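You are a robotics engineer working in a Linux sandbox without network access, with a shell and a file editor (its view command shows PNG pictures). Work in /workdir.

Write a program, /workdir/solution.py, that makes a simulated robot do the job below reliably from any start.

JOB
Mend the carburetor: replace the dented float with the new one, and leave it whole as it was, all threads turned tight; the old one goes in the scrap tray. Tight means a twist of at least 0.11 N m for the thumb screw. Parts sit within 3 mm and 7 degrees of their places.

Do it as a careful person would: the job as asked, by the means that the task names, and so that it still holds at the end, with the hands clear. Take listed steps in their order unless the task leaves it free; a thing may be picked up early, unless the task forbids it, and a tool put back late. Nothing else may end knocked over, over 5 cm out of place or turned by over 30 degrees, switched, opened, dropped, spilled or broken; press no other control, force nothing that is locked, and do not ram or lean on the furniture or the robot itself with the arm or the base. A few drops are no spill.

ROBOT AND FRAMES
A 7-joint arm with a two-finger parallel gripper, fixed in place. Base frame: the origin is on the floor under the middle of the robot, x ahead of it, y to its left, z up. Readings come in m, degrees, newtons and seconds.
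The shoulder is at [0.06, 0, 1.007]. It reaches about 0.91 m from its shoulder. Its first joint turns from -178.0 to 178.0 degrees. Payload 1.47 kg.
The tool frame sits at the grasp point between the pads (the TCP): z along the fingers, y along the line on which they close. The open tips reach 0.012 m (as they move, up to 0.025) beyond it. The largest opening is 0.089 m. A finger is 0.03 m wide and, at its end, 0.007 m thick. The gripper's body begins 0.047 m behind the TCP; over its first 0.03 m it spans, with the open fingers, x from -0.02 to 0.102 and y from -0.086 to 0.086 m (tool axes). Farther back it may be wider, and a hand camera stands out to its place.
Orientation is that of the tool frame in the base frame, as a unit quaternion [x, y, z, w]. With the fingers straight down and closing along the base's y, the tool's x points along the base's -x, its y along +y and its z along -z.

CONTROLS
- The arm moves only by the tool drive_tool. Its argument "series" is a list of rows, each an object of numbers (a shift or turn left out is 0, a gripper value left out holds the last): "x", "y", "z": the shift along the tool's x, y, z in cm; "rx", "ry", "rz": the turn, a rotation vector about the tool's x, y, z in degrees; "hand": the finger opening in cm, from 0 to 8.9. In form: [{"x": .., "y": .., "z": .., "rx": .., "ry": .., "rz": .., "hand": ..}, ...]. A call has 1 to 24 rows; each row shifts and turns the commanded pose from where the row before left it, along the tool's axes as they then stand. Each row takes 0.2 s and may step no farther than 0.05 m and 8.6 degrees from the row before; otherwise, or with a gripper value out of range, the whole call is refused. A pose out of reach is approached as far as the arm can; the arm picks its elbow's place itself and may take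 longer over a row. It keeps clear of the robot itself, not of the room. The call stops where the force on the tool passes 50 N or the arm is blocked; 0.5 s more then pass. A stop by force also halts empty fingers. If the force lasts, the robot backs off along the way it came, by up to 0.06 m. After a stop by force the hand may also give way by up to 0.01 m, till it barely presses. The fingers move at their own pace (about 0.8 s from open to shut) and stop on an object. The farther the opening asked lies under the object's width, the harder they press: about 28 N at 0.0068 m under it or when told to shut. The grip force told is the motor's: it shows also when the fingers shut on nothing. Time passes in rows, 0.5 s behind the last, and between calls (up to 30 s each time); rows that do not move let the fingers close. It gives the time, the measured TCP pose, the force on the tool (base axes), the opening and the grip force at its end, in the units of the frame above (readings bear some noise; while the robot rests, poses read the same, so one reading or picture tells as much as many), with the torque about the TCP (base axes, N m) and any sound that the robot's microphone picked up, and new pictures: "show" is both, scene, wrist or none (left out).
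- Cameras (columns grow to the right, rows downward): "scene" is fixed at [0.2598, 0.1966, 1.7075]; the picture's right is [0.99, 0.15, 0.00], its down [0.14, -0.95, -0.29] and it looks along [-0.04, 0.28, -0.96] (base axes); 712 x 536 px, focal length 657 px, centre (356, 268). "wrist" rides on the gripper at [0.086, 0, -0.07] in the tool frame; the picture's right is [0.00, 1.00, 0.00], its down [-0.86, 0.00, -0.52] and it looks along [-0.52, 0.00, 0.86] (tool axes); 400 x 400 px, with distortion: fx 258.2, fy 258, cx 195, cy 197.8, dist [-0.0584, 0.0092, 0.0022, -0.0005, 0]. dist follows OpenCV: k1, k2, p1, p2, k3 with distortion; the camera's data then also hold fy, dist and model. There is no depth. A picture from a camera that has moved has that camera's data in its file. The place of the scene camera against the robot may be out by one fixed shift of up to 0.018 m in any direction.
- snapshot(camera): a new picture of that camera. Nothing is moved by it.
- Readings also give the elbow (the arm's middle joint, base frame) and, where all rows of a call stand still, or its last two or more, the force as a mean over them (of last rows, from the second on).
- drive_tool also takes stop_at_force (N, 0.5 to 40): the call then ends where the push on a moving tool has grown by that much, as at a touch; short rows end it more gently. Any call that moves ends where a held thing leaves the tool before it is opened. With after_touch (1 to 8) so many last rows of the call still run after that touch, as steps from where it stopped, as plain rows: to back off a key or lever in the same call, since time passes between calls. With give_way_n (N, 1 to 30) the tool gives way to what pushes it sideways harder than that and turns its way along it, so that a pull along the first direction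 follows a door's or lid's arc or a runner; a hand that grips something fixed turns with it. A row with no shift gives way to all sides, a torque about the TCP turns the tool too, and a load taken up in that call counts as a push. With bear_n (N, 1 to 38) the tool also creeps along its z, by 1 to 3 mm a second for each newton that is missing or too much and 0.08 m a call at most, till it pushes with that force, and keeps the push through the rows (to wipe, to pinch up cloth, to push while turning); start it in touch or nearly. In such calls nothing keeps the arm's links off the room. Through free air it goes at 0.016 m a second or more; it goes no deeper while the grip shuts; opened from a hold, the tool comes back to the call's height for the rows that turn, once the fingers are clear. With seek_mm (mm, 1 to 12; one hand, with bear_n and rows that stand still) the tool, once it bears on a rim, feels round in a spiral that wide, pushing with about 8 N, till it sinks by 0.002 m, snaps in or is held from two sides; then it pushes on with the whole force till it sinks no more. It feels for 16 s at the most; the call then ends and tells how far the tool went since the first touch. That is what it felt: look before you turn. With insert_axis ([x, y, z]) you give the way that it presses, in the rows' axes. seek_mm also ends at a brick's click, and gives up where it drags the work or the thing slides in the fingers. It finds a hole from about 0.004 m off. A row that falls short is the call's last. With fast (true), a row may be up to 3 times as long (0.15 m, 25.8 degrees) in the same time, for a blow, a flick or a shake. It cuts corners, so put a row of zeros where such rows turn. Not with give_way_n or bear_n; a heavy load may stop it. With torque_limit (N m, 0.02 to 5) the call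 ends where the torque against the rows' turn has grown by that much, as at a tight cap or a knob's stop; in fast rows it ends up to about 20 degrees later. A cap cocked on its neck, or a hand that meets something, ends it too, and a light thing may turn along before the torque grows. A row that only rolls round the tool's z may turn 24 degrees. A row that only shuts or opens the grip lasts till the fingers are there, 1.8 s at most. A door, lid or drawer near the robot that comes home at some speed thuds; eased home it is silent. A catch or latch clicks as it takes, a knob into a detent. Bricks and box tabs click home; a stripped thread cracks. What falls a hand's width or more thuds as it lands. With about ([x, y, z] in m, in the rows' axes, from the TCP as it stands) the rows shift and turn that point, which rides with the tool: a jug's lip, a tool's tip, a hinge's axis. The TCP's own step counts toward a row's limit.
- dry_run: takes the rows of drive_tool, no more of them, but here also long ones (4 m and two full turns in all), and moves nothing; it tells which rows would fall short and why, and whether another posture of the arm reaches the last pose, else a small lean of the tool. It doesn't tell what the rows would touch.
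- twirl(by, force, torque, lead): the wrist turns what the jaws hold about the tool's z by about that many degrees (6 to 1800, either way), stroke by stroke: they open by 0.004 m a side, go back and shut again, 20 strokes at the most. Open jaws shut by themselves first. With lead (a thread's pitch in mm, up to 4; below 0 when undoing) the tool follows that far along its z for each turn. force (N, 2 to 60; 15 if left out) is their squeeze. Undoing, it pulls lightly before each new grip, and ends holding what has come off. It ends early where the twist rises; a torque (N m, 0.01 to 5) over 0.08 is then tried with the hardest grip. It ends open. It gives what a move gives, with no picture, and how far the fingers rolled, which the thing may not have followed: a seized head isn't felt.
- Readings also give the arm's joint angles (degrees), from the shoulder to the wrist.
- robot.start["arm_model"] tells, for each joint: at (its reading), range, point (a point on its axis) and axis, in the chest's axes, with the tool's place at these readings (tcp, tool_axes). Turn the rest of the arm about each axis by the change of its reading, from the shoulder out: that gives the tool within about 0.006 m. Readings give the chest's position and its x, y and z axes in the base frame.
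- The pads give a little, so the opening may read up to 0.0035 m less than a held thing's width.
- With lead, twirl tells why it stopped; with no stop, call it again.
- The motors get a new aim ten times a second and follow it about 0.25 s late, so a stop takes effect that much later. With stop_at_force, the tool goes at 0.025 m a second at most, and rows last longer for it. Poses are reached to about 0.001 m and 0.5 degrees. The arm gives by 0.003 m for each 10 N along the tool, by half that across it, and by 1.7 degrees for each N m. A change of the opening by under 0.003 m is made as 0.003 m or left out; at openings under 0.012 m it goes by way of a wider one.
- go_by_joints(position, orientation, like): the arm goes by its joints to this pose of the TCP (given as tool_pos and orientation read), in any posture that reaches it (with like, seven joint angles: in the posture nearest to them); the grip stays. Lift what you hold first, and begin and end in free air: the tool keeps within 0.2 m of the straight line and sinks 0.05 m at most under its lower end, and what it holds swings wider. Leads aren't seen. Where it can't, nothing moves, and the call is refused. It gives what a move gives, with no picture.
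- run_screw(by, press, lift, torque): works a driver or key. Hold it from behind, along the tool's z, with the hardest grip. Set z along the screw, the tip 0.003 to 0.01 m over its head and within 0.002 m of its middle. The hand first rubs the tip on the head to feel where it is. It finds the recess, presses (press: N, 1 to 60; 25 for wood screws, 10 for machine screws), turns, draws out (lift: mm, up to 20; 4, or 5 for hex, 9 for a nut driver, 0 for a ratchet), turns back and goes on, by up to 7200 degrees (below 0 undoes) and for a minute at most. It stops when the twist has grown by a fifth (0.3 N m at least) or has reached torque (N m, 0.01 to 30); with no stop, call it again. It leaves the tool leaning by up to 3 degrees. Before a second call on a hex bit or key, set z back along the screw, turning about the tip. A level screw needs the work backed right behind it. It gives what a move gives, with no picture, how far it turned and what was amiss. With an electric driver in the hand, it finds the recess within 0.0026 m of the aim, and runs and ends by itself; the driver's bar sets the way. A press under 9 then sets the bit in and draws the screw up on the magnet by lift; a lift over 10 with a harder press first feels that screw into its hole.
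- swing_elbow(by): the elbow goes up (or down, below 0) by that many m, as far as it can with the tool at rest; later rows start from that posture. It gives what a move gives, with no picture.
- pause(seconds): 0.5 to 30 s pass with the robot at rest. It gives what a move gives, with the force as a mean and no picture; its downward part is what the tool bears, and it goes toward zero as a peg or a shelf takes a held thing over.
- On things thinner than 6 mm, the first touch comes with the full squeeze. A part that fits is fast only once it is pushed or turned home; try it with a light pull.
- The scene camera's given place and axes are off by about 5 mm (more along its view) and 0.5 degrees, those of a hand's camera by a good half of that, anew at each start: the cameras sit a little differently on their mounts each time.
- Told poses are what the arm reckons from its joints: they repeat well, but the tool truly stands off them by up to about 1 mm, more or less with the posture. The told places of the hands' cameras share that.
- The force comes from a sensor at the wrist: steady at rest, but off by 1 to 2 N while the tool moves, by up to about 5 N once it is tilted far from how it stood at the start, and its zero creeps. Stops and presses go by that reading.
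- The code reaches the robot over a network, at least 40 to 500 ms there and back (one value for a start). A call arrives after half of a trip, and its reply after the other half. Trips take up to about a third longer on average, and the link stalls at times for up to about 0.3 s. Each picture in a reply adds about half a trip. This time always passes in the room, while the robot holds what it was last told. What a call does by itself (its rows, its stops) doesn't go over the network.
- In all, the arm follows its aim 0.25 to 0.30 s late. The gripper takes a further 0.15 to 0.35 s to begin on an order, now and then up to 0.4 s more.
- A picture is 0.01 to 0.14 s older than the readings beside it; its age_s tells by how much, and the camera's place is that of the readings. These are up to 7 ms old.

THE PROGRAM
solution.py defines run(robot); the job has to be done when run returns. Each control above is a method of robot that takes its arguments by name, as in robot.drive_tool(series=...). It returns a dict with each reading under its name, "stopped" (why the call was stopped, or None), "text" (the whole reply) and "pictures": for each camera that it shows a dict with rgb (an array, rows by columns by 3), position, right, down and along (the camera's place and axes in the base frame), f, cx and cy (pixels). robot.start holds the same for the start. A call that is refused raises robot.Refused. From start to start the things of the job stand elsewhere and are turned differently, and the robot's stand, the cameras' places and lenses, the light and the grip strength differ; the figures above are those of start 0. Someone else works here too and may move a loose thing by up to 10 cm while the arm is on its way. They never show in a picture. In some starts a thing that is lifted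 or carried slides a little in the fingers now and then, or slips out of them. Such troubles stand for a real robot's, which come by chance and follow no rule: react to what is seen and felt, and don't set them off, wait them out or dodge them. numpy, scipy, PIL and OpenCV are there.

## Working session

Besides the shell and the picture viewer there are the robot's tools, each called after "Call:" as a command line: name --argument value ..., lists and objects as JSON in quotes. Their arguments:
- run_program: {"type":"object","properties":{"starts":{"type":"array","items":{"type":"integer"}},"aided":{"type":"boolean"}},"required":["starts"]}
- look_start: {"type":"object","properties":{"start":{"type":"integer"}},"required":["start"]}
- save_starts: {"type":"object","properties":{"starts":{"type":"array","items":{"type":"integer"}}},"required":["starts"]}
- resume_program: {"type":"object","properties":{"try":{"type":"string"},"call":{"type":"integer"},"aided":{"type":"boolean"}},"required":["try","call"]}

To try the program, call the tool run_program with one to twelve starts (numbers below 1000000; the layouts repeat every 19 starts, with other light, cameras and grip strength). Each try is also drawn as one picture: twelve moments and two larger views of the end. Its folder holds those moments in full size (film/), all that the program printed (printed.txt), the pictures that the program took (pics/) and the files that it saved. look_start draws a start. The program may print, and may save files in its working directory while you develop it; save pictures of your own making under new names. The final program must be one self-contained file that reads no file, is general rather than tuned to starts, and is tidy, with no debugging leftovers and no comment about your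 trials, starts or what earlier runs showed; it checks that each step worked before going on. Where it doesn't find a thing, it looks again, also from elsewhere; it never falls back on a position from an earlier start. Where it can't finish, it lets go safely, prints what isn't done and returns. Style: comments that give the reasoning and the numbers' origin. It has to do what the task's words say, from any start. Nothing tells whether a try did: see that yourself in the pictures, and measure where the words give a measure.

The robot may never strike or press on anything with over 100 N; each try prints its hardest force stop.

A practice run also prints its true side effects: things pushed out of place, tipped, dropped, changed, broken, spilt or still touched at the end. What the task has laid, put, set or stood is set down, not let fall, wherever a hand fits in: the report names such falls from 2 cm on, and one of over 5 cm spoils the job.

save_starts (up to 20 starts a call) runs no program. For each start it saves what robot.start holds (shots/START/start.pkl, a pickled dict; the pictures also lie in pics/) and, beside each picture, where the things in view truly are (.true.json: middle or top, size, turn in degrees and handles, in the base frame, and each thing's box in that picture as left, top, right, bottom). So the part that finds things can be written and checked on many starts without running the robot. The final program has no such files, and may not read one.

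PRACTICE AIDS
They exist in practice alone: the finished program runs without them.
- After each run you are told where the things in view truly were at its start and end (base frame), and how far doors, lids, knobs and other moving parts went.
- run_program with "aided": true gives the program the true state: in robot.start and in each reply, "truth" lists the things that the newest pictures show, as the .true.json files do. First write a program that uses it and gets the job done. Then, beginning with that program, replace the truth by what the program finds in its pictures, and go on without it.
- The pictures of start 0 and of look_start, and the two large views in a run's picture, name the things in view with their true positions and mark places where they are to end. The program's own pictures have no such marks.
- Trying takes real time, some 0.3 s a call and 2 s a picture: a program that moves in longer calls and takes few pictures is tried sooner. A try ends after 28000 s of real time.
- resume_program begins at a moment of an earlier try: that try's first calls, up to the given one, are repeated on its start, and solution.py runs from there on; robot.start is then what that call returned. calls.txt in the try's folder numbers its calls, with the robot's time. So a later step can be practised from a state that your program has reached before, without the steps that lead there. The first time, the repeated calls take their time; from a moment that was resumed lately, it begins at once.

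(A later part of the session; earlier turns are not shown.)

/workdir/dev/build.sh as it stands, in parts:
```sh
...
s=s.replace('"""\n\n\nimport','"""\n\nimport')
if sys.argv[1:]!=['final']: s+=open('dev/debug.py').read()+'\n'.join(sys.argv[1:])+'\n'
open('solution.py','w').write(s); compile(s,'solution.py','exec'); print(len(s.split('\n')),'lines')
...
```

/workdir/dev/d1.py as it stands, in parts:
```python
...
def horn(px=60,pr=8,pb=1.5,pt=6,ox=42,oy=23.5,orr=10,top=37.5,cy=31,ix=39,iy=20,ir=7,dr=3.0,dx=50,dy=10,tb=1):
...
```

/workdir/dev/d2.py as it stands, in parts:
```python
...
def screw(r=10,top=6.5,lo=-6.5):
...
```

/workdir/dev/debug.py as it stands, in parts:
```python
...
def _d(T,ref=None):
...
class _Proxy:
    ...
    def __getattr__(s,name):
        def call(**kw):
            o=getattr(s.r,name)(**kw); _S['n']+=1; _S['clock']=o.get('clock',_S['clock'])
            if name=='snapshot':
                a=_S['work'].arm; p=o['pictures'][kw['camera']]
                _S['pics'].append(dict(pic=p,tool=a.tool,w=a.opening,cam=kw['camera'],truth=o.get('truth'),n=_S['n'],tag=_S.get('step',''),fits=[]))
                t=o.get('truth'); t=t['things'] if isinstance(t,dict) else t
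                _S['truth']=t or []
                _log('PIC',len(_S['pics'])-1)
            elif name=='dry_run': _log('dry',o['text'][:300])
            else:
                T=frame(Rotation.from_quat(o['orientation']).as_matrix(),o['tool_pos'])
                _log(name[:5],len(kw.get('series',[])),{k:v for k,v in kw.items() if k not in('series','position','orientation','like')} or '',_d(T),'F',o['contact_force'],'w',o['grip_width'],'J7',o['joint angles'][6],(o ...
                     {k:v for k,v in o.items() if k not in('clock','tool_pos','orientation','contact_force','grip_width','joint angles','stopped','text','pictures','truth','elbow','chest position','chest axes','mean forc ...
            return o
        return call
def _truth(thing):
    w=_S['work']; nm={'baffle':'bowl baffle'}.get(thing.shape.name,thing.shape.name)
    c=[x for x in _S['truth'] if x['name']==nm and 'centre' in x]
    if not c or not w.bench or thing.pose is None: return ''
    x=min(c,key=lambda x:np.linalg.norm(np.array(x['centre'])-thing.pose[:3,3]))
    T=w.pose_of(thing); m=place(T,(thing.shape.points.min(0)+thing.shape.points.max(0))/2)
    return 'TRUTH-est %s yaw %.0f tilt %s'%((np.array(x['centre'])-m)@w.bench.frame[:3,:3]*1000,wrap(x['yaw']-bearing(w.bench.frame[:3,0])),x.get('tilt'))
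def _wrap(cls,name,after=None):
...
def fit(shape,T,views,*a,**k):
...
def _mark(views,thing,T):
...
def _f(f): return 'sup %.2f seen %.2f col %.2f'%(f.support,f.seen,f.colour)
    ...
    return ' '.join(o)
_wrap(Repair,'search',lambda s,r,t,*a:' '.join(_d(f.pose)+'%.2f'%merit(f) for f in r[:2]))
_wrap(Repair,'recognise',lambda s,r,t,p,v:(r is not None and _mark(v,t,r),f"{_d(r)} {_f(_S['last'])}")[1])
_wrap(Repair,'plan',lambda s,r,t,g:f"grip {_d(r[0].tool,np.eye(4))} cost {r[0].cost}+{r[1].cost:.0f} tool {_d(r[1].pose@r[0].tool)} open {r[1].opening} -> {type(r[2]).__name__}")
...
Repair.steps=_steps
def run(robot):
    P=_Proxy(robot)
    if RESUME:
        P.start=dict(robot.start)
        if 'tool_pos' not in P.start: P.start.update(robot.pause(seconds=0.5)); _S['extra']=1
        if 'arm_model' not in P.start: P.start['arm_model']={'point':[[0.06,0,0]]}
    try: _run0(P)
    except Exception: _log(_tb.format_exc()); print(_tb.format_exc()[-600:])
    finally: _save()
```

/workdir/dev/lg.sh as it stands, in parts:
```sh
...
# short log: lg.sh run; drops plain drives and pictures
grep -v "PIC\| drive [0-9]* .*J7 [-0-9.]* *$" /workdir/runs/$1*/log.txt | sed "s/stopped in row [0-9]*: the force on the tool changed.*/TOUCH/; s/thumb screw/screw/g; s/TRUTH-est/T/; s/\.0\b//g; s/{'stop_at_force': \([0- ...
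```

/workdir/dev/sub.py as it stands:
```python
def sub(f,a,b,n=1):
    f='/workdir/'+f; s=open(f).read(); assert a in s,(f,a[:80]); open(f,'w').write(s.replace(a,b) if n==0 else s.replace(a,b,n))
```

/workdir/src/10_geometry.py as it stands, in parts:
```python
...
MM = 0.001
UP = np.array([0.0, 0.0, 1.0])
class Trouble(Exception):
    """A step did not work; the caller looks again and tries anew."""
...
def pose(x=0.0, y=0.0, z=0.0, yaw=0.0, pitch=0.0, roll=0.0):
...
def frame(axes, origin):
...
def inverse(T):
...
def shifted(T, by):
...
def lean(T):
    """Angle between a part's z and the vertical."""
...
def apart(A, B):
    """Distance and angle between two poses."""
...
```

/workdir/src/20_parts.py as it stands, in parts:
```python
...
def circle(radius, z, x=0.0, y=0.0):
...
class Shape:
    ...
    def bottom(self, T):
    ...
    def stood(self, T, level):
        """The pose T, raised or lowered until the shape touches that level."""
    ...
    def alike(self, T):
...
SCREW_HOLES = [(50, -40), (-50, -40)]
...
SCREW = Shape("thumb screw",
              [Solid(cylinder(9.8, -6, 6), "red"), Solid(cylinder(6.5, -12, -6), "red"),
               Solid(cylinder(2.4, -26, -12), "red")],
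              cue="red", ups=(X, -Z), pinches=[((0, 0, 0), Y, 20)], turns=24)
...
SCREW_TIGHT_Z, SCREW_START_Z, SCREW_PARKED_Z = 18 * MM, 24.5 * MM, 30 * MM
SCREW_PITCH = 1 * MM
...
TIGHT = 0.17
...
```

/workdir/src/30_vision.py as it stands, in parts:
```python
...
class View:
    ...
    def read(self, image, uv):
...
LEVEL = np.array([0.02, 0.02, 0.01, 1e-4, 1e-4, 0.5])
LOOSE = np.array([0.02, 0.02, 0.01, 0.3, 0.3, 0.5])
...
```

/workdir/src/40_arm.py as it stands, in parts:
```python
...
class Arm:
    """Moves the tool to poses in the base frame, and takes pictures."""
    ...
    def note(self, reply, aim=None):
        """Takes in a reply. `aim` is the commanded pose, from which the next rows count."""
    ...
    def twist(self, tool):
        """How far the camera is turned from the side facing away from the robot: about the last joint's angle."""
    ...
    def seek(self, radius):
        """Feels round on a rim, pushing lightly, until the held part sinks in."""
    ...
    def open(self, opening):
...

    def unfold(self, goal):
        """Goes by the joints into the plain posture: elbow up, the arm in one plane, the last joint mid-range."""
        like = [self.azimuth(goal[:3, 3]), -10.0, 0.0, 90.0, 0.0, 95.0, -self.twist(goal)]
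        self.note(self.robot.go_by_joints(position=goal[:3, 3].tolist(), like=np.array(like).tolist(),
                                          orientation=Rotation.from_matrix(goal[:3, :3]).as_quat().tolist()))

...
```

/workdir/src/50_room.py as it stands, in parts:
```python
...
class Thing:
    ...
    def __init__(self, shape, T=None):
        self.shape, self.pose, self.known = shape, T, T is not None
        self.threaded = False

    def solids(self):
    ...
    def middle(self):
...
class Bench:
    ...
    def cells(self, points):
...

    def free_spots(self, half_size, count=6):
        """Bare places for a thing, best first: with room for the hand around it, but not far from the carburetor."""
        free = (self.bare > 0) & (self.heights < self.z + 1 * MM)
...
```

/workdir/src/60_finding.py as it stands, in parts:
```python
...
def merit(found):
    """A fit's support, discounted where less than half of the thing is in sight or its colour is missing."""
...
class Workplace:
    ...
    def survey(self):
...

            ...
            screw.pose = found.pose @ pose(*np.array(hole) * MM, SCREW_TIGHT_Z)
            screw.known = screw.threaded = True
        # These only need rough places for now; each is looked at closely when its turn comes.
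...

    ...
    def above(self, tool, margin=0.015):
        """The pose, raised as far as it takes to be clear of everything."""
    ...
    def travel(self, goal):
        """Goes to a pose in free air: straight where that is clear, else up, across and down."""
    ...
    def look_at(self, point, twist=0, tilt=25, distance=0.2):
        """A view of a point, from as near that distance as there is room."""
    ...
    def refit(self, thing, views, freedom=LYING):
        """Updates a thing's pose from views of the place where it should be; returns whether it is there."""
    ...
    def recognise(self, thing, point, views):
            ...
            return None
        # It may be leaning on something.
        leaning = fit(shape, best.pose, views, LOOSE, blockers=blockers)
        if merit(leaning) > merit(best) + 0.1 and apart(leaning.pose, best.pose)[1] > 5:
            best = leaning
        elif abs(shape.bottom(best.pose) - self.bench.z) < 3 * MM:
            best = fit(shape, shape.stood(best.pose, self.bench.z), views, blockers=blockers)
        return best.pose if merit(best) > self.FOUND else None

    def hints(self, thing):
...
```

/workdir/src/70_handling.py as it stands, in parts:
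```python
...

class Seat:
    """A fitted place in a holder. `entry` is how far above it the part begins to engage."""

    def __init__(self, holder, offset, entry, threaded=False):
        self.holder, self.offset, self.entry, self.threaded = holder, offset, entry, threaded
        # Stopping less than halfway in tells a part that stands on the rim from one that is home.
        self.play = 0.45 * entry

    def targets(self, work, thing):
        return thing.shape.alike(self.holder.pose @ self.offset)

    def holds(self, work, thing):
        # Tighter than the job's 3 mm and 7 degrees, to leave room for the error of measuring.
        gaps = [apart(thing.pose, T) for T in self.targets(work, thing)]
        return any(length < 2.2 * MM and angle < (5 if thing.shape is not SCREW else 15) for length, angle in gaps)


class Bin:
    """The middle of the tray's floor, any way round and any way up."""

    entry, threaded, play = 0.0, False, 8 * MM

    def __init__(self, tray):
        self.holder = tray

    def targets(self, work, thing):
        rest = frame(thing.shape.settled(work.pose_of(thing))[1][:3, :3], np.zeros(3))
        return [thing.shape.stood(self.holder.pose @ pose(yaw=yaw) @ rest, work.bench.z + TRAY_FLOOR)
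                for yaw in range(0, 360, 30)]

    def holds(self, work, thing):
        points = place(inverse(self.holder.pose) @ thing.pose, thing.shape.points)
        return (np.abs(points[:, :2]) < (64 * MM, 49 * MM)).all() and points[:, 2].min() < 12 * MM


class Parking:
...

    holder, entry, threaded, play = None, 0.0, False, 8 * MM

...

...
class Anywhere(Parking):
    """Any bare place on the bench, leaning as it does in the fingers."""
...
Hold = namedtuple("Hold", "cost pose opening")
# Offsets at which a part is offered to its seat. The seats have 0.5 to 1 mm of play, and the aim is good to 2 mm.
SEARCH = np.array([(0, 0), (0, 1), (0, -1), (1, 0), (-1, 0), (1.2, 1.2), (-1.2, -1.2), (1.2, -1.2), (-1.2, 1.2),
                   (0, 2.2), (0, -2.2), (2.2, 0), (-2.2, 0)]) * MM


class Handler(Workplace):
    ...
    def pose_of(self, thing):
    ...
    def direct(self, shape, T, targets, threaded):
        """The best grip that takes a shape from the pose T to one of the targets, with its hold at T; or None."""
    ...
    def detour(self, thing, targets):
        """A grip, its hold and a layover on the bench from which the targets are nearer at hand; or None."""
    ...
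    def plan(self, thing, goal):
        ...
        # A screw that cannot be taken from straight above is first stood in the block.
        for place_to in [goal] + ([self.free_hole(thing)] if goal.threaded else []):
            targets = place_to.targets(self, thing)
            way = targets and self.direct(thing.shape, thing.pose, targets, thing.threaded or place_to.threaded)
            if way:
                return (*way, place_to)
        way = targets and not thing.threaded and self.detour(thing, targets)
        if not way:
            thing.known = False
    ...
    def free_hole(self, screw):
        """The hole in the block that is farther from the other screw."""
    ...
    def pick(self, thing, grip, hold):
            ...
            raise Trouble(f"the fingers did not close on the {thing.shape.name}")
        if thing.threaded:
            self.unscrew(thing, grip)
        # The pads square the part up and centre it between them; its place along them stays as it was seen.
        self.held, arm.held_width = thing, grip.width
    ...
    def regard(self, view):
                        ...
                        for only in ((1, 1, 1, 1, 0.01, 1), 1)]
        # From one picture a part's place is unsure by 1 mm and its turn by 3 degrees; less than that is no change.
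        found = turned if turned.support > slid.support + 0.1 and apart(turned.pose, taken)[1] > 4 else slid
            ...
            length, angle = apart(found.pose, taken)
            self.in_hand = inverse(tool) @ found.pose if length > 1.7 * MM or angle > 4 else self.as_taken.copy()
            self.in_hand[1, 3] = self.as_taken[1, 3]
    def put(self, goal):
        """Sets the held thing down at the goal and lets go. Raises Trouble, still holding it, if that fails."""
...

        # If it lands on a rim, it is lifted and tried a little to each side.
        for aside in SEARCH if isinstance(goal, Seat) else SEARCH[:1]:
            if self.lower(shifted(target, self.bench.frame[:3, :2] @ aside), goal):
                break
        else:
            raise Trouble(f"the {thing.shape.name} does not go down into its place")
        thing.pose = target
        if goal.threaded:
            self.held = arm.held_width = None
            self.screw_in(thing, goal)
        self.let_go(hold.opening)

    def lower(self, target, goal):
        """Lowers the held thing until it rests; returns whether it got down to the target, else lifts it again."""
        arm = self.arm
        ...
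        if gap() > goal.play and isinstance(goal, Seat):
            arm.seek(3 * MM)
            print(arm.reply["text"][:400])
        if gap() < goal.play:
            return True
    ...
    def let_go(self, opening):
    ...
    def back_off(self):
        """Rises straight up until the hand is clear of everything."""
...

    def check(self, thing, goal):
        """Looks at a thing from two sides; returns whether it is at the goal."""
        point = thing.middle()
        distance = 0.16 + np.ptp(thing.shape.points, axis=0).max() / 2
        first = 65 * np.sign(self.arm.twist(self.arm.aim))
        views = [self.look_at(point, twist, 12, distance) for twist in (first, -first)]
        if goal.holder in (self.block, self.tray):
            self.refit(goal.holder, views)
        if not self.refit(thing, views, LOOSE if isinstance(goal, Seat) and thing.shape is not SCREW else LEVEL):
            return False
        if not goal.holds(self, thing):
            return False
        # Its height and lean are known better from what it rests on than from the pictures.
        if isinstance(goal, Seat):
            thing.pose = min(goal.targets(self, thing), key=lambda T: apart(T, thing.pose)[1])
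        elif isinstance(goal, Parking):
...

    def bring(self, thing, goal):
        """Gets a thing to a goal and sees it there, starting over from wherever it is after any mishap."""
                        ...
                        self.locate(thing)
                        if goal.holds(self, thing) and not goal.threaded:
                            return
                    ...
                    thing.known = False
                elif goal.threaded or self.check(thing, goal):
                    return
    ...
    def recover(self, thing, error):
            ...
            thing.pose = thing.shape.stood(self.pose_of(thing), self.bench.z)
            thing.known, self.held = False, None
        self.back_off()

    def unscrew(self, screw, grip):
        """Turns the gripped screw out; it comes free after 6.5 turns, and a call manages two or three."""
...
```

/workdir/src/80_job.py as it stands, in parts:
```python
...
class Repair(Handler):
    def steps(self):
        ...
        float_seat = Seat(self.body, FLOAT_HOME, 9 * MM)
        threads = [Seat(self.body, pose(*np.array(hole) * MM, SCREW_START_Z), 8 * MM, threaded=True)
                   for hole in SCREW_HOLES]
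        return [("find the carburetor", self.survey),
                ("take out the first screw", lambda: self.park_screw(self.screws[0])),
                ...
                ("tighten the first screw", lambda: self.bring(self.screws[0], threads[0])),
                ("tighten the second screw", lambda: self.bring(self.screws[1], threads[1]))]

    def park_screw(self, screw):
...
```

```bash
cd /workdir; python3 - <<'E'
exec(open('dev/sub.py').read())
f='src/50_room.py'
sub(f,'''        self.threaded = False
''','''        self.tight = False
''')
sub(f,'''    def free_spots(self''','''    def shun(self, point, radius):
        cv2.circle(self.bare, self.cells(point[None])[0].tolist(), int(radius / self.CELL), 0, -1)

    def free_spots(self''')
f='src/60_finding.py'
sub(f,"screw.known = screw.threaded = True","screw.known = True")
sub(f,'''        # It may be leaning on something.
        leaning = fit(shape, best.pose, views, LOOSE, blockers=blockers)
        if merit(leaning) > merit(best) + 0.1 and apart(leaning.pose, best.pose)[1] > 5:
            best = leaning
        elif abs(shape.bottom(best.pose) - self.bench.z) < 3 * MM:
            best = fit(shape, shape.stood(best.pose, self.bench.z), views, blockers=blockers)
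        return best.pose if merit(best) > self.FOUND else None
''','''        best = self.refine(thing, best.pose, views)
        return best.pose if merit(best) > self.FOUND else None

    def refine(self, thing, T, views):
        """Fits a thing's height too, and its lean where the pictures clearly ask for that."""
        shape, blockers = thing.shape, self.blockers(thing)
        level = fit(shape, T, views, LEVEL, blockers=blockers)
        leaning = fit(shape, level.pose, views, LOOSE, blockers=blockers)
        if merit(leaning) > merit(level) + 0.1 and apart(leaning.pose, level.pose)[1] > 3:
            return leaning
        if abs(shape.bottom(level.pose) - self.bench.z) < 2.5 * MM:
            return fit(shape, shape.stood(level.pose, self.bench.z), views, blockers=blockers)
        return level
''')
f='src/40_arm.py'
sub(f,'''    def unfold(self, goal):''','''    def twirl(self, turns, pitch, **options):
        """Turns what the fingers hold along its thread. Returns the turns made and why it stopped early, if it did."""
        self.held_width = None
        self.note(self.robot.twirl(by=360.0 * turns, lead=float(np.sign(turns) * pitch / MM), force=30, **options))
        return self.reply["fingers rolled"] / 360.0, self.reply["stopped"] or ""

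    def raise_elbow(self):
        """The elbow drifts sideways in the course of many moves, which uses up the wrist's range."""
        self.note(self.robot.swing_elbow(by=0.2), self.aim)

    def unfold(self, goal):''')
f='src/70_handling.py'
s=open('/workdir/'+f).read()
a=s.index("class Seat:"); b=s.index("class Bin:")
s=s[:a]+'''class Seat:
    """A fitted place in a holder. `entry` is how far above it the part begins to engage."""

    def __init__(self, holder, offset, entry):
        self.holder, self.offset, self.entry = holder, offset, entry
        # Stopping less than halfway in tells a part that stands on the rim from one that is home.
        self.play = 0.45 * entry

    def targets(self, work, thing):
        return thing.shape.alike(self.holder.pose @ self.offset)

    def holds(self, work, thing):
        # A little within the job's 3 mm and 7 degrees; a parked screw may lean in its hole.
        gaps = [apart(thing.pose, T) for T in self.targets(work, thing)]
        return any(length < 2.7 * MM and angle < (6 if thing.shape is not SCREW else 15) for length, angle in gaps)


class Thread(Seat):
    """A tapped hole. The screw is stood on the thread's start, and belongs all the way in and tight."""

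    def __init__(self, body, hole):
        super().__init__(body, pose(*np.array(hole) * MM, SCREW_START_Z), 8 * MM)

    def rise(self, screw):
        """How far a screw in this hole stands above its tight place; infinite for one that is elsewhere."""
        local = inverse(self.holder.pose @ self.offset) @ screw.pose
        inside = np.hypot(*local[:2, 3]) < 4 * MM and local[2, 3] < 2 * MM and lean(local) < 12
        return local[2, 3] + SCREW_START_Z - SCREW_TIGHT_Z if inside else np.inf

    def holds(self, work, thing):
        return thing.tight and self.rise(thing) < 2 * MM


'''+s[b:]
a=s.index("        # If it lands on a rim"); b=s.index("    def lower(self")
s=s[:a]+'''        for aside in SEARCH if isinstance(goal, Seat) else SEARCH[:1]:
            if self.lower(shifted(target, self.bench.frame[:3, :2] @ aside), goal):
                break
        else:
            if goal.holder is None:
                self.bench.shun(target[:3, 3], 0.04)
            raise Trouble(f"the {thing.shape.name} does not go down into its place")
        thing.pose = target
        if isinstance(goal, Thread):
            self.screw_in(thing)
        self.let_go(hold.opening)

'''+s[b:]
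a=s.index("    def check(self"); b=s.index("    def bring(self")
s=s[:a]+'''    def check(self, thing, goal):
        """Looks at a thing from three sides; returns whether it is at the goal."""
        point = thing.middle()
        distance = 0.16 + np.ptp(thing.shape.points, axis=0).max() / 2
        first = np.copysign(65, self.arm.twist(self.arm.aim))
        views = [self.look_at(point, twist, tilt, distance) for twist, tilt in ((first, 12), (0, 20), (-first, 12))]
        if goal.holder in (self.block, self.tray):
            self.refit(goal.holder, views)
        found = self.refine(thing, thing.pose, views)
        thing.known = merit(found) > self.FOUND
        if thing.known:
            thing.pose = found.pose
        return thing.known and goal.holds(self, thing)

'''+s[b:]
a=s.index("    def unscrew(self")
s=s[:a]+'''    def threaded(self, thing):
        return thing.shape is SCREW and any(np.isfinite(Thread(self.body, hole).rise(thing)) for hole in SCREW_HOLES)

    def unscrew(self, screw):
        """Turns the gripped screw out. It comes free after 6.5 turns; a call manages two or three."""
        screw.tight, turns = False, 0.0
        while turns > -10:
            made, why = self.arm.twirl(-5, SCREW_PITCH)
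            if "come off" in why:
                return
            turns += min(made, -1)
        screw.known = False
        raise Trouble("the thumb screw does not come out")

    def screw_in(self, screw):
        """Turns the held screw in until it is tight. After 8.5 turns the fingertips would near the air horn."""
        self.held, left = None, 8.5
        while left > 0.2 and not screw.tight:
            made, why = self.arm.twirl(min(left, 5), SCREW_PITCH, torque=TIGHT)
            screw.tight = "rose to the torque asked" in why
            screw.pose = shifted(screw.pose, -made * SCREW_PITCH * UP)
            left -= max(made, 0.5)
'''
open('/workdir/'+f,'w').write(s)
sub(f,"    entry, threaded, play = 0.0, False, 8 * MM","    entry, play = 0.0, 8 * MM")
sub(f,"    holder, entry, threaded, play = None, 0.0, False, 8 * MM","    holder, entry, play = None, 0.0, 8 * MM")
sub(f,'''# Offsets at which a part is offered to its seat. The seats have 0.5 to 1 mm of play, and the aim is good to 2 mm.
SEARCH = np.array([(0, 0), (0, 1), (0, -1), (1, 0), (-1, 0), (1.2, 1.2), (-1.2, -1.2), (1.2, -1.2), (-1.2, 1.2),
                   (0, 2.2), (0, -2.2), (2.2, 0), (-2.2, 0)]) * MM
''','''# Offsets at which a part is offered to its seat. The seats have 0.5 to 1 mm of play, and the aim is good to 2 mm.
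SEARCH = np.array([(0, 0), (0, 1.3), (0, -1.3), (1.3, 0), (-1.3, 0)]) * MM
''')
sub(f,'''        for place_to in [goal] + ([self.free_hole(thing)] if goal.threaded else []):
            targets = place_to.targets(self, thing)
            way = targets and self.direct(thing.shape, thing.pose, targets, thing.threaded or place_to.threaded)
            if way:
                return (*way, place_to)
        way = targets and not thing.threaded and self.detour(thing, targets)
''','''        threaded = self.threaded(thing)
        if threaded:
            thing.pose = frame(thing.shape.upright(thing.pose), thing.pose[:3, 3])
        for place_to in [goal] + ([self.free_hole(thing)] if isinstance(goal, Thread) else []):
            targets = place_to.targets(self, thing)
            way = targets and self.direct(thing.shape, thing.pose, targets, threaded or isinstance(place_to, Thread))
            if way:
                return (*way, place_to)
        way = targets and not threaded and self.detour(thing, targets)
''')
sub(f,'''            thing.pose = frame(thing.shape.upright(thing.pose), thing.pose[:3, 3])
''','''            thing.pose = pose(*thing.pose[:3, 3])
''')
sub(f,'''        if thing.threaded:
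            self.unscrew(thing, grip)
''','''        if self.threaded(thing):
            # Twirling also brings the tool's axis onto the screw's.
            self.unscrew(thing)
            thing.pose = arm.tool @ inverse(grip.tool)
''')
sub(f,'''            arm.seek(3 * MM)
            print(arm.reply["text"][:400])
''','''            arm.seek(3 * MM)
''')
sub(f,"if goal.holds(self, thing) and not goal.threaded:","if goal.holds(self, thing):")
sub(f,"elif goal.threaded or self.check(thing, goal):","elif self.check(thing, goal):")
sub(f,"length > 1.7 * MM or angle > 4","length > 2.2 * MM or angle > 4")
sub(f,"place is unsure by 1 mm and","place is unsure by 2 mm and")
sub(f,'''            thing.known, self.held = False, None
        self.back_off()
''','''            thing.known, self.held = False, None
        self.back_off()
        self.arm.raise_elbow()
''')
f='src/80_job.py'
sub(f,'''        threads = [Seat(self.body, pose(*np.array(hole) * MM, SCREW_START_Z), 8 * MM, threaded=True)
                   for hole in SCREW_HOLES]
''','''        threads = [Thread(self.body, hole) for hole in SCREW_HOLES]
''')
sub(f,'''self.bring(self.screws[1], threads[1]))]
''','''self.bring(self.screws[1], threads[1])),
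                ("see that the dented float is still in the tray", self.look_into_tray)]
''')
s=open('/workdir/'+f).read()
a=s.index("def run(robot):")
s=s[:a].rstrip()+'''

    def look_into_tray(self):
        if not self.check(self.old_float, Bin(self.tray)):
            self.bring(self.old_float, Bin(self.tray))

    def withdraw(self):
        """Sets down whatever is still held, and takes the hand well clear."""
        for _ in range(3):
            try:
                if self.held:
                    self.put(Anywhere())
                if self.bench:
                    self.back_off()
                    self.travel(self.above(self.arm.aim, 0.12))
                return
            except (Trouble, self.arm.robot.Refused) as trouble:
                print(f"While withdrawing: {trouble}.")
                self.held = self.held if self.arm.held_width else None


def run(robot):
    repair = Repair(Arm(robot))
    steps = repair.steps()
    try:
        while steps:
            steps[0][1]()
            steps.pop(0)
    except (Trouble, robot.Refused) as trouble:
        print(f"Stopped: {trouble}. Not done: {'; '.join(name for name, _ in steps)}.")
    repair.withdraw()
'''
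open('/workdir/'+f,'w').write(s)
f='dev/debug.py'
sub(f,"_wrap(Repair,'search'","""_wrap(Repair,'refine',lambda s,r,t,T,v:(_mark(v,t,r.pose),f"{_d(r.pose)} {_f(r)} {_truth(t,r.pose)}")[1])
_wrap(Repair,'search'""")
sub(f,"def _truth(thing):","def _truth(thing,T=None):")
sub(f,"""    if not c or not w.bench or thing.pose is None: return ''
    x=min(c,key=lambda x:np.linalg.norm(np.array(x['centre'])-thing.pose[:3,3]))
    T=w.pose_of(thing); m=""","""    if not c or not w.bench or (thing.pose is None and T is None): return ''
    T=w.pose_of(thing) if T is None else T
    x=min(c,key=lambda x:np.linalg.norm(np.array(x['centre'])-T[:3,3]))
    m=""")
sub(f,"""(r is not None and _mark(v,t,r),f"{_d(r)} {_f(_S['last'])}")[1])""","""f"{_d(r)}")""")
sub(f,"'stops so far',","'stops so far','stopped in row 2',")
E
grep -n "threaded" src/*.py; dev/build.sh
```

```text
src/70_handling.py:127:    def direct(self, shape, T, targets, threaded):
src/70_handling.py:137:            if threaded and (lean(grip.tool) < 179 or np.hypot(*grip.tool[:2, 3]) > 0.1 * MM):
src/70_handling.py:182:        threaded = self.threaded(thing)
src/70_handling.py:183:        if threaded:
src/70_handling.py:187:            way = targets and self.direct(thing.shape, thing.pose, targets, threaded or isinstance(place_to, Thread))
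src/70_handling.py:190:        way = targets and not threaded and self.detour(thing, targets)
src/70_handling.py:223:        if self.threaded(thing):
src/70_handling.py:366:    def threaded(self, thing):
1744 lines
```

Call:
run_program --starts '[0,2,3,4,5,6]' --aided true

```text
start 0: the program ran to its end; ended at 274 s after 70 calls; force stops 0; side effects: cb screw1 is still touched; picture: runs/016_start0/film.png
truly, at the start (base frame, m): new float middle [0.473, 0.334, 0.73], turned 129.0 degrees; air horn middle [0.344, 0.457, 0.854], turned -45.0 degrees; thumb screw middle [0.28, 0.464, 0.843], turned -45.0 degrees; thumb screw middle [0.351, 0.393, 0.843], turned -45.0 degrees; scrap top [0.251, 0.643, 0.724], turned -64.0 degrees
truly, at the end (base frame, m): new float middle [0.473, 0.334, 0.73], turned 129.0 degrees; air horn middle [0.344, 0.457, 0.854], turned -45.0 degrees; thumb screw middle [0.28, 0.464, 0.843], turned -45.0 degrees; thumb screw middle [0.394, 0.39, 0.86], turned 150.0 degrees; scrap top [0.251, 0.643, 0.724], turned -64.0 degrees; screw block middle [0.53, 0.403, 0.729], turned -45.0 degrees; leaflet middle [0.572, 0.662, 0.853], turned -54.0 degrees; coil lead middle [0.648, 0.189, 0.816]; scrap tray middle [0.251, 0.643, 0.734], turned -64.0 degrees
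Stopped: the arm did not arrive: out of reach. Not done: take out the first screw; take out the second screw; lift off the air horn; lift out the baffle; put the dented float in the tray; fit the new float; put the baffle back; put the air horn back; tighten the first screw; tighten the second screw; see that the dented float is still in the tray.
While withdrawing: the arm did not arrive: out of reach.
While withdrawing: the arm did not arrive: out of reach.
While withdrawing: the arm did not arrive: out of reach.

start 2: the program ran to its end; ended at 1385 s after 350 calls; force stops 0; side effects: none; picture: runs/016_start2/film.png
truly, at the start (base frame, m): new float middle [0.285, 0.305, 0.73], turned 0.0 degrees; air horn middle [0.308, 0.421, 0.854], turned -45.0 degrees; thumb screw middle [0.245, 0.429, 0.843], turned -45.0 degrees; thumb screw middle [0.315, 0.358, 0.843], turned -45.0 degrees; scrap top [0.125, 0.586, 0.724], turned -21.0 degrees; scrap tray middle [0.125, 0.586, 0.734], turned -21.0 degrees
truly, at the end (base frame, m): air horn middle [0.308, 0.422, 0.854], turned -45.0 degrees; thumb screw middle [0.315, 0.358, 0.843], turned -24.0 degrees; dented float middle [0.128, 0.595, 0.734], turned -6.0 degrees; scrap top [0.125, 0.586, 0.724], turned -21.0 degrees; scrap tray middle [0.125, 0.586, 0.734], turned -21.0 degrees; leaflet middle [0.477, 0.687, 0.853], turned -53.0 degrees

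start 3: the program ran to its end; ended at 872 s after 260 calls; force stops 0; side effects: cb float is still touched; picture: runs/016_start3/film.png
truly, at the start (base frame, m): new float middle [0.521, 0.211, 0.73], turned 131.0 degrees; air horn middle [0.379, 0.351, 0.854], turned -45.0 degrees; thumb screw middle [0.315, 0.358, 0.843], turned -45.0 degrees; thumb screw middle [0.386, 0.287, 0.843], turned -45.0 degrees; scrap top [0.293, 0.523, 0.724], turned -36.0 degrees; lead boot middle [0.575, 0.016, 0.729], turned -46.0 degrees; lead boot middle [0.723, 0.03, 0.865], turned -45.0 degrees; coil lead middle [0.683, 0.083, 0.816]; lead boot middle [0.598, -0.054, 0.729], turned 45.0 degrees; lead boot middle [0.644, -0.008, 0.729], turned 45.0 degrees; lead boot middle [0.613, -0.117, 0.729], turned 45.0 degrees; lead boot middle [0.66, -0.07, 0.729], turned 45.0 degrees
truly, at the end (base frame, m): new float middle [0.235, 0.311, 0.796], turned 152.0 degrees; bowl baffle middle [0.358, 0.181, 0.731], turned -45.0 degrees; air horn middle [0.103, 0.529, 0.739], turned -41.0 degrees; thumb screw middle [0.553, 0.314, 0.74], turned 165.0 degrees; thumb screw middle [0.583, 0.284, 0.74], turned -91.0 degrees; dented float middle [0.295, 0.528, 0.734], turned -20.0 degrees; scrap top [0.293, 0.523, 0.724], turned -36.0 degrees; scrap tray middle [0.293, 0.523, 0.734], turned -36.0 degrees; screw block middle [0.567, 0.299, 0.729], turned -45.0 degrees; leaflet middle [0.572, 0.596, 0.853], turned -39.0 degrees
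Stopped: the arm did not arrive: out of reach. Not done: fit the new float; put the baffle back; put the air horn back; tighten the first screw; tighten the second screw; see that the dented float is still in the tray.
While withdrawing: the arm did not arrive: out of reach.
While withdrawing: the arm did not arrive: out of reach.
While withdrawing: the arm did not arrive: out of reach.

start 4: the program ran to its end; ended at 424 s after 122 calls; force stops 0; side effects: none; picture: runs/016_start4/film.png
truly, at the start (base frame, m): new float middle [0.395, -0.26, 0.73], turned 132.0 degrees; air horn middle [0.466, -0.07, 0.854], turned -90.0 degrees; thumb screw middle [0.426, -0.02, 0.843], turned -90.0 degrees; thumb screw middle [0.426, -0.12, 0.843], turned -90.0 degrees; scrap top [0.454, 0.178, 0.724], turned -71.0 degrees; scrap tray middle [0.454, 0.178, 0.734], turned -71.0 degrees
truly, at the end (base frame, m): new float middle [0.383, -0.266, 0.73], turned 108.0 degrees; air horn middle [0.466, -0.07, 0.854], turned -90.0 degrees; thumb screw middle [0.426, -0.02, 0.843], turned -90.0 degrees; thumb screw middle [0.415, -0.263, 0.73], turned 177.0 degrees; scrap top [0.454, 0.178, 0.724], turned -71.0 degrees; screw block middle [0.56, -0.24, 0.729], turned -90.0 degrees; coil lead middle [0.492, -0.474, 0.816]; lead boot middle [0.368, -0.445, 0.729], turned -91.0 degrees; lead boot middle [0.4, -0.511, 0.729], turned 0.0 degrees; lead boot middle [0.334, -0.511, 0.729], turned 0.0 degrees; lead boot middle [0.367, -0.566, 0.729], turned 0.0 degrees; leaflet middle [0.743, -0.167, 0.853], turned -96.0 degrees; lead boot middle [0.301, -0.566, 0.729], turned 0.0 degrees
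Stopped: there is no room to take the thumb screw. Not done: take out the first screw; take out the second screw; lift off the air horn; lift out the baffle; put the dented float in the tray; fit the new float; put the baffle back; put the air horn back; tighten the first screw; tighten the second screw; see that the dented float is still in the tray.

start 5: the program ran to its end; ended at 1237 s after 317 calls; force stops 0; side effects: none; picture: runs/016_start5/film.png
truly, at the start (base frame, m): new float middle [0.489, -0.075, 0.73], turned 178.0 degrees; air horn middle [0.466, 0.08, 0.854], turned -90.0 degrees; thumb screw middle [0.426, 0.13, 0.843], turned -90.0 degrees; thumb screw middle [0.426, 0.03, 0.843], turned -90.0 degrees; scrap top [0.551, 0.251, 0.724], turned -95.0 degrees
truly, at the end (base frame, m): air horn middle [0.466, 0.08, 0.854], turned -90.0 degrees; thumb screw middle [0.426, 0.13, 0.843], turned 131.0 degrees; thumb screw middle [0.426, 0.03, 0.843], turned -146.0 degrees; dented float middle [0.559, 0.253, 0.734], turned -68.0 degrees; scrap top [0.551, 0.251, 0.724], turned -95.0 degrees; scrap tray middle [0.551, 0.251, 0.734], turned -95.0 degrees; leaflet middle [0.781, 0.195, 0.853], turned -89.0 degrees; screw block middle [0.56, -0.09, 0.729], turned -90.0 degrees

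start 6: the program ran to its end; ended at 279 s after 69 calls; force stops 0; side effects: cb screw1 is still touched; picture: runs/016_start6/film.png
truly, at the start (base frame, m): new float middle [0.384, 0.205, 0.73], turned -34.0 degrees; air horn middle [0.344, 0.386, 0.854], turned -45.0 degrees; thumb screw middle [0.28, 0.393, 0.843], turned -45.0 degrees; thumb screw middle [0.351, 0.322, 0.843], turned -45.0 degrees; scrap top [0.287, 0.611, 0.724], turned -54.0 degrees; lead boot middle [0.687, 0.065, 0.865], turned -45.0 degrees; coil lead middle [0.648, 0.118, 0.816]; lead boot middle [0.54, 0.052, 0.729], turned -46.0 degrees; lead boot middle [0.562, -0.019, 0.729], turned 45.0 degrees; lead boot middle [0.609, 0.028, 0.729], turned 45.0 degrees; lead boot middle [0.578, -0.081, 0.729], turned 45.0 degrees; lead boot middle [0.624, -0.035, 0.729], turned 45.0 degrees
truly, at the end (base frame, m): new float middle [0.384, 0.205, 0.73], turned -34.0 degrees; air horn middle [0.344, 0.386, 0.854], turned -45.0 degrees; thumb screw middle [0.28, 0.393, 0.843], turned -45.0 degrees; thumb screw middle [0.393, 0.321, 0.873], turned 151.0 degrees; scrap top [0.287, 0.611, 0.724], turned -54.0 degrees; screw block middle [0.53, 0.332, 0.729], turned -45.0 degrees; leaflet middle [0.611, 0.493, 0.853], turned -34.0 degrees; coil lead middle [0.648, 0.118, 0.816]; scrap tray middle [0.287, 0.611, 0.734], turned -54.0 degrees; lead boot middle [0.687, 0.065, 0.865], turned -45.0 degrees; lead boot middle [0.609, 0.028, 0.729], turned 45.0 degrees; lead boot middle [0.562, -0.019, 0.729], turned 45.0 degrees
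Stopped: the arm did not arrive: out of reach. Not done: take out the first screw; take out the second screw; lift off the air horn; lift out the baffle; put the dented float in the tray; fit the new float; put the baffle back; put the air horn back; tighten the first screw; tighten the second screw; see that the dented float is still in the tray.
While withdrawing: the arm did not arrive: out of reach.
While withdrawing: the arm did not arrive: out of reach.
While withdrawing: the arm did not arrive: out of reach.
```

```bash
cd /workdir; for s in 0 3 6; do echo == $s; grep -m1 -B7 -A7 "did not arrive" runs/016_start$s/log.txt | sed "s/{'stop_at_force': \([0-9]*\)}/f\1/; s/  */ /g"| cut -c1-210; done; grep -m1 "cal " runs/016_start0/log.txt | cut -c1-100
```

```text
== 0
 39 126.9 twirl 0 {'by': -1800.0, 'lead': -1.0, 'force': 30} [50.1 -38.7 40.1 | -69.8 0.4 179.8] F [-0.4, -0.2, 0.2] w 0.0297 J7 -171.5 {'ft_torque': [0.04, -0.07, -0.01], 'grip_force': 0.0, 'fingers rolled': -
 40 200.7 twirl 0 {'by': -1800.0, 'lead': -1.0, 'force': 30} [50.4 -38.5 44.8 | -69.9 -0.2 179.2] F [-0.5, 0.0, 0.1] w 0.0297 J7 -175.2 {'ft_torque': [0.01, -0.08, -0.01], 'grip_force': 0.1, 'fingers rolled': -
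 41 245.4 twirl 0 {'by': -1800.0, 'lead': -1.0, 'force': 30} [50.0 -38.8 51.6 | -69.5 0.1 179.9] F [-0.2, 0.0, -0.1] w 0.0201 J7 -175.5 it has come off its thread and is still held {'ft_torque': [0.02, -0.04, -
 42 246.5 drive 2 f14 [50.6 -38.9 58.1 | -69.5 0.1 179.9] F [-0.2, -0.3, -0.3] w 0.0201 J7 -175.4 
 42 246.5 > put Seat
 43 247.4 drive 1 [50.5 -38.9 61.8 | -69.5 0.1 179.9] F [0.0, 0.1, -0.1] w 0.0201 J7 -175.7 
 44 249.6 drive 15 [80.2 -9.8 61.8 | -44.3 0.1 179.9] F [-0.2, -0.1, 0.0] w 0.0201 J7 -175.0 {'out of reach, approached as far as the arm can': 'row 4 (row 4: joint 7 at its end (1 is at the shoulder); short by
 44 249.6 !! put Seat Trouble the arm did not arrive: out of reach
 44 249.6 > recover thumb screw
 45 250.6 swing 0 {'by': 0.2} [80.5 -9.7 61.7 | -44.3 0.1 179.9] F [-0.2, -0.5, -0.2] w 0.0201 J7 -175.2 {'out of reach, approached as far as the arm can': 'row 1'}
 45 250.6 > put Seat
 46 252.2 drive 12 [84.5 -8.8 59.7 | -43.8 0.1 179.9] F [-0.4, -0.2, -0.1] w 0.0201 J7 -175.2 {'out of reach, approached as far as the arm can': 'row 1 (row 1: joint 7 at its end (1 is at the shoulder); short b
 46 252.2 !! put Seat Trouble the arm did not arrive: out of reach
 46 252.2 > recover thumb screw
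 47 253.2 swing 0 {'by': 0.2} [84.4 -8.7 59.7 | -43.8 0.1 179.9] F [-0.2, -0.1, 0.0] w 0.0201 J7 -175.2 {'out of reach, approached as far as the arm can': 'row 1'}
== 3
 233 833.3 = confirm new float True [-150.8 -115.2 -104.7 | -135.7 -0.0 -180.0] d [ 1.1 -1.1 -0. ] 0.1 sup 0.76 seen 1.00 col 0.88 TRUTH-est [-0.6 -0.8 -0.7] yaw -136 tilt 180
 234 835.0 drive 1 f5 [-155.4 -109.7 -86.5 | 134.1 15.1 -179.9] F [-0.2, 0.0, -1.0] w 0.0535 J7 -27.7 
 235 837.1 drive 1 [-155.4 -109.7 -86.6 | 134.5 15.1 -179.9] F [-0.5, 0.2, -1.1] w 0.042 J7 -27.8 
 236 840.4 drive 12 f14 [-155.3 -110.2 -41.8 | 134.5 15.1 -179.9] F [-0.3, 0.1, -1.5] w 0.042 J7 -24.0 
 236 840.4 > put Layover
 237 841.6 drive 1 [-155.2 -110.7 -32.2 | 134.4 15.1 -179.9] F [-0.7, 0.1, -1.4] w 0.042 J7 -23.1 
 238 845.3 drive 14 [-70.3 -146.4 -31.8 | 106.8 -52.6 -179.7] F [-0.5, 0.2, -0.9] w 0.042 J7 18.3 {'out of reach, approached as far as the arm can': "row 14 (row 14: the arm would meet the robot's body; short b
 238 845.3 !! put Layover Trouble the arm did not arrive: out of reach
 238 845.3 > recover new float
 239 846.8 swing 0 {'by': 0.2} [-70.6 -147.1 -32.2 | 107.3 -52.6 180.0] F [-0.9, 0.6, -0.9] w 0.042 J7 6.1 {'out of reach, approached as far as the arm can': 'row 1'}
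 239 846.8 > put Layover
 240 847.9 drive 2 [-68.9 -146.7 -31.9 | 107.1 -53.9 179.5] F [-0.6, 0.1, -0.8] w 0.042 J7 6.6 {'out of reach, approached as far as the arm can': "row 1 (row 1: the arm would meet the robot's body; short by 0.0
 240 847.9 !! put Layover Trouble the arm did not arrive: out of reach
 240 847.9 > recover new float
 241 849.2 swing 0 {'by': 0.2} [-68.9 -146.9 -32.0 | 107.1 -53.9 179.5] F [-0.8, 0.1, -0.6] w 0.042 J7 6.6 {'out of reach, approached as far as the arm can': 'row 1'}
== 6
 38 127.6 twirl 0 {'by': -1800.0, 'lead': -1.0, 'force': 30} [51.2 -40.2 36.3 | -69.7 0.7 -180.0] F [0.1, 0.0, 0.3] w 0.0292 J7 -157.9 {'ft_torque': [0.0, 0.01, 0.0], 'grip_force': 0.0, 'fingers rolled': -890.0
 39 203.8 twirl 0 {'by': -1800.0, 'lead': -1.0, 'force': 30} [51.6 -40.3 38.3 | -69.6 0.4 179.2] F [0.0, 0.2, -0.2] w 0.0292 J7 -157.4 {'ft_torque': [-0.04, 0.0, 0.0], 'grip_force': 0.1, 'fingers rolled': -900.
 40 248.9 twirl 0 {'by': -1800.0, 'lead': -1.0, 'force': 30} [51.0 -39.6 44.5 | -68.8 0.1 179.4] F [0.0, 0.1, -0.3] w 0.0201 J7 -158.7 it has come off its thread and is still held {'ft_torque': [-0.01, 0.0, 0.0
 41 250.4 drive 4 f14 [51.9 -39.3 56.9 | -68.8 0.1 179.4] F [0.1, 0.2, -0.3] w 0.0201 J7 -159.3 
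 41 250.4 > put Seat
 42 251.3 drive 1 [51.5 -39.5 61.7 | -68.8 0.1 179.5] F [0.2, 0.0, -0.1] w 0.0201 J7 -159.5 
 43 252.9 drive 15 [81.6 -11.0 61.2 | -44.6 0.2 179.5] F [0.2, 0.1, -0.2] w 0.0201 J7 -175.3 {'out of reach, approached as far as the arm can': 'row 4 (row 4: joint 7 at its end (1 is at the shoulder); short by
 43 252.9 !! put Seat Trouble the arm did not arrive: out of reach
 43 252.9 > recover thumb screw
 44 253.9 swing 0 {'by': 0.2} [81.3 -10.9 61.6 | -44.6 0.2 179.6] F [0.2, 0.1, -0.1] w 0.0201 J7 -175.2 {'out of reach, approached as far as the arm can': 'row 1'}
 44 253.9 > put Seat
 45 254.9 drive 12 [81.3 -10.9 61.5 | -44.6 0.2 179.6] F [0.2, 0.1, -0.1] w 0.0201 J7 -175.2 {'out of reach, approached as far as the arm can': 'row 1 (row 1: joint 7 at its end (1 is at the shoulder); short by
 45 254.9 !! put Seat Trouble the arm did not arrive: out of reach
 45 254.9 > recover thumb screw
 46 255.9 swing 0 {'by': 0.2} [81.3 -10.9 61.6 | -44.6 0.2 179.6] F [0.3, 0.2, -0.3] w 0.0201 J7 -175.2 {'out of reach, approached as far as the arm can': 'row 1'}
  21   26.8 cal [0.7 -2.2 2.4 | -0.1 0.2 -0.4] C [343.0 456.9 833.4 | -45.3 0.0 0.0] [('scrap tray',
```

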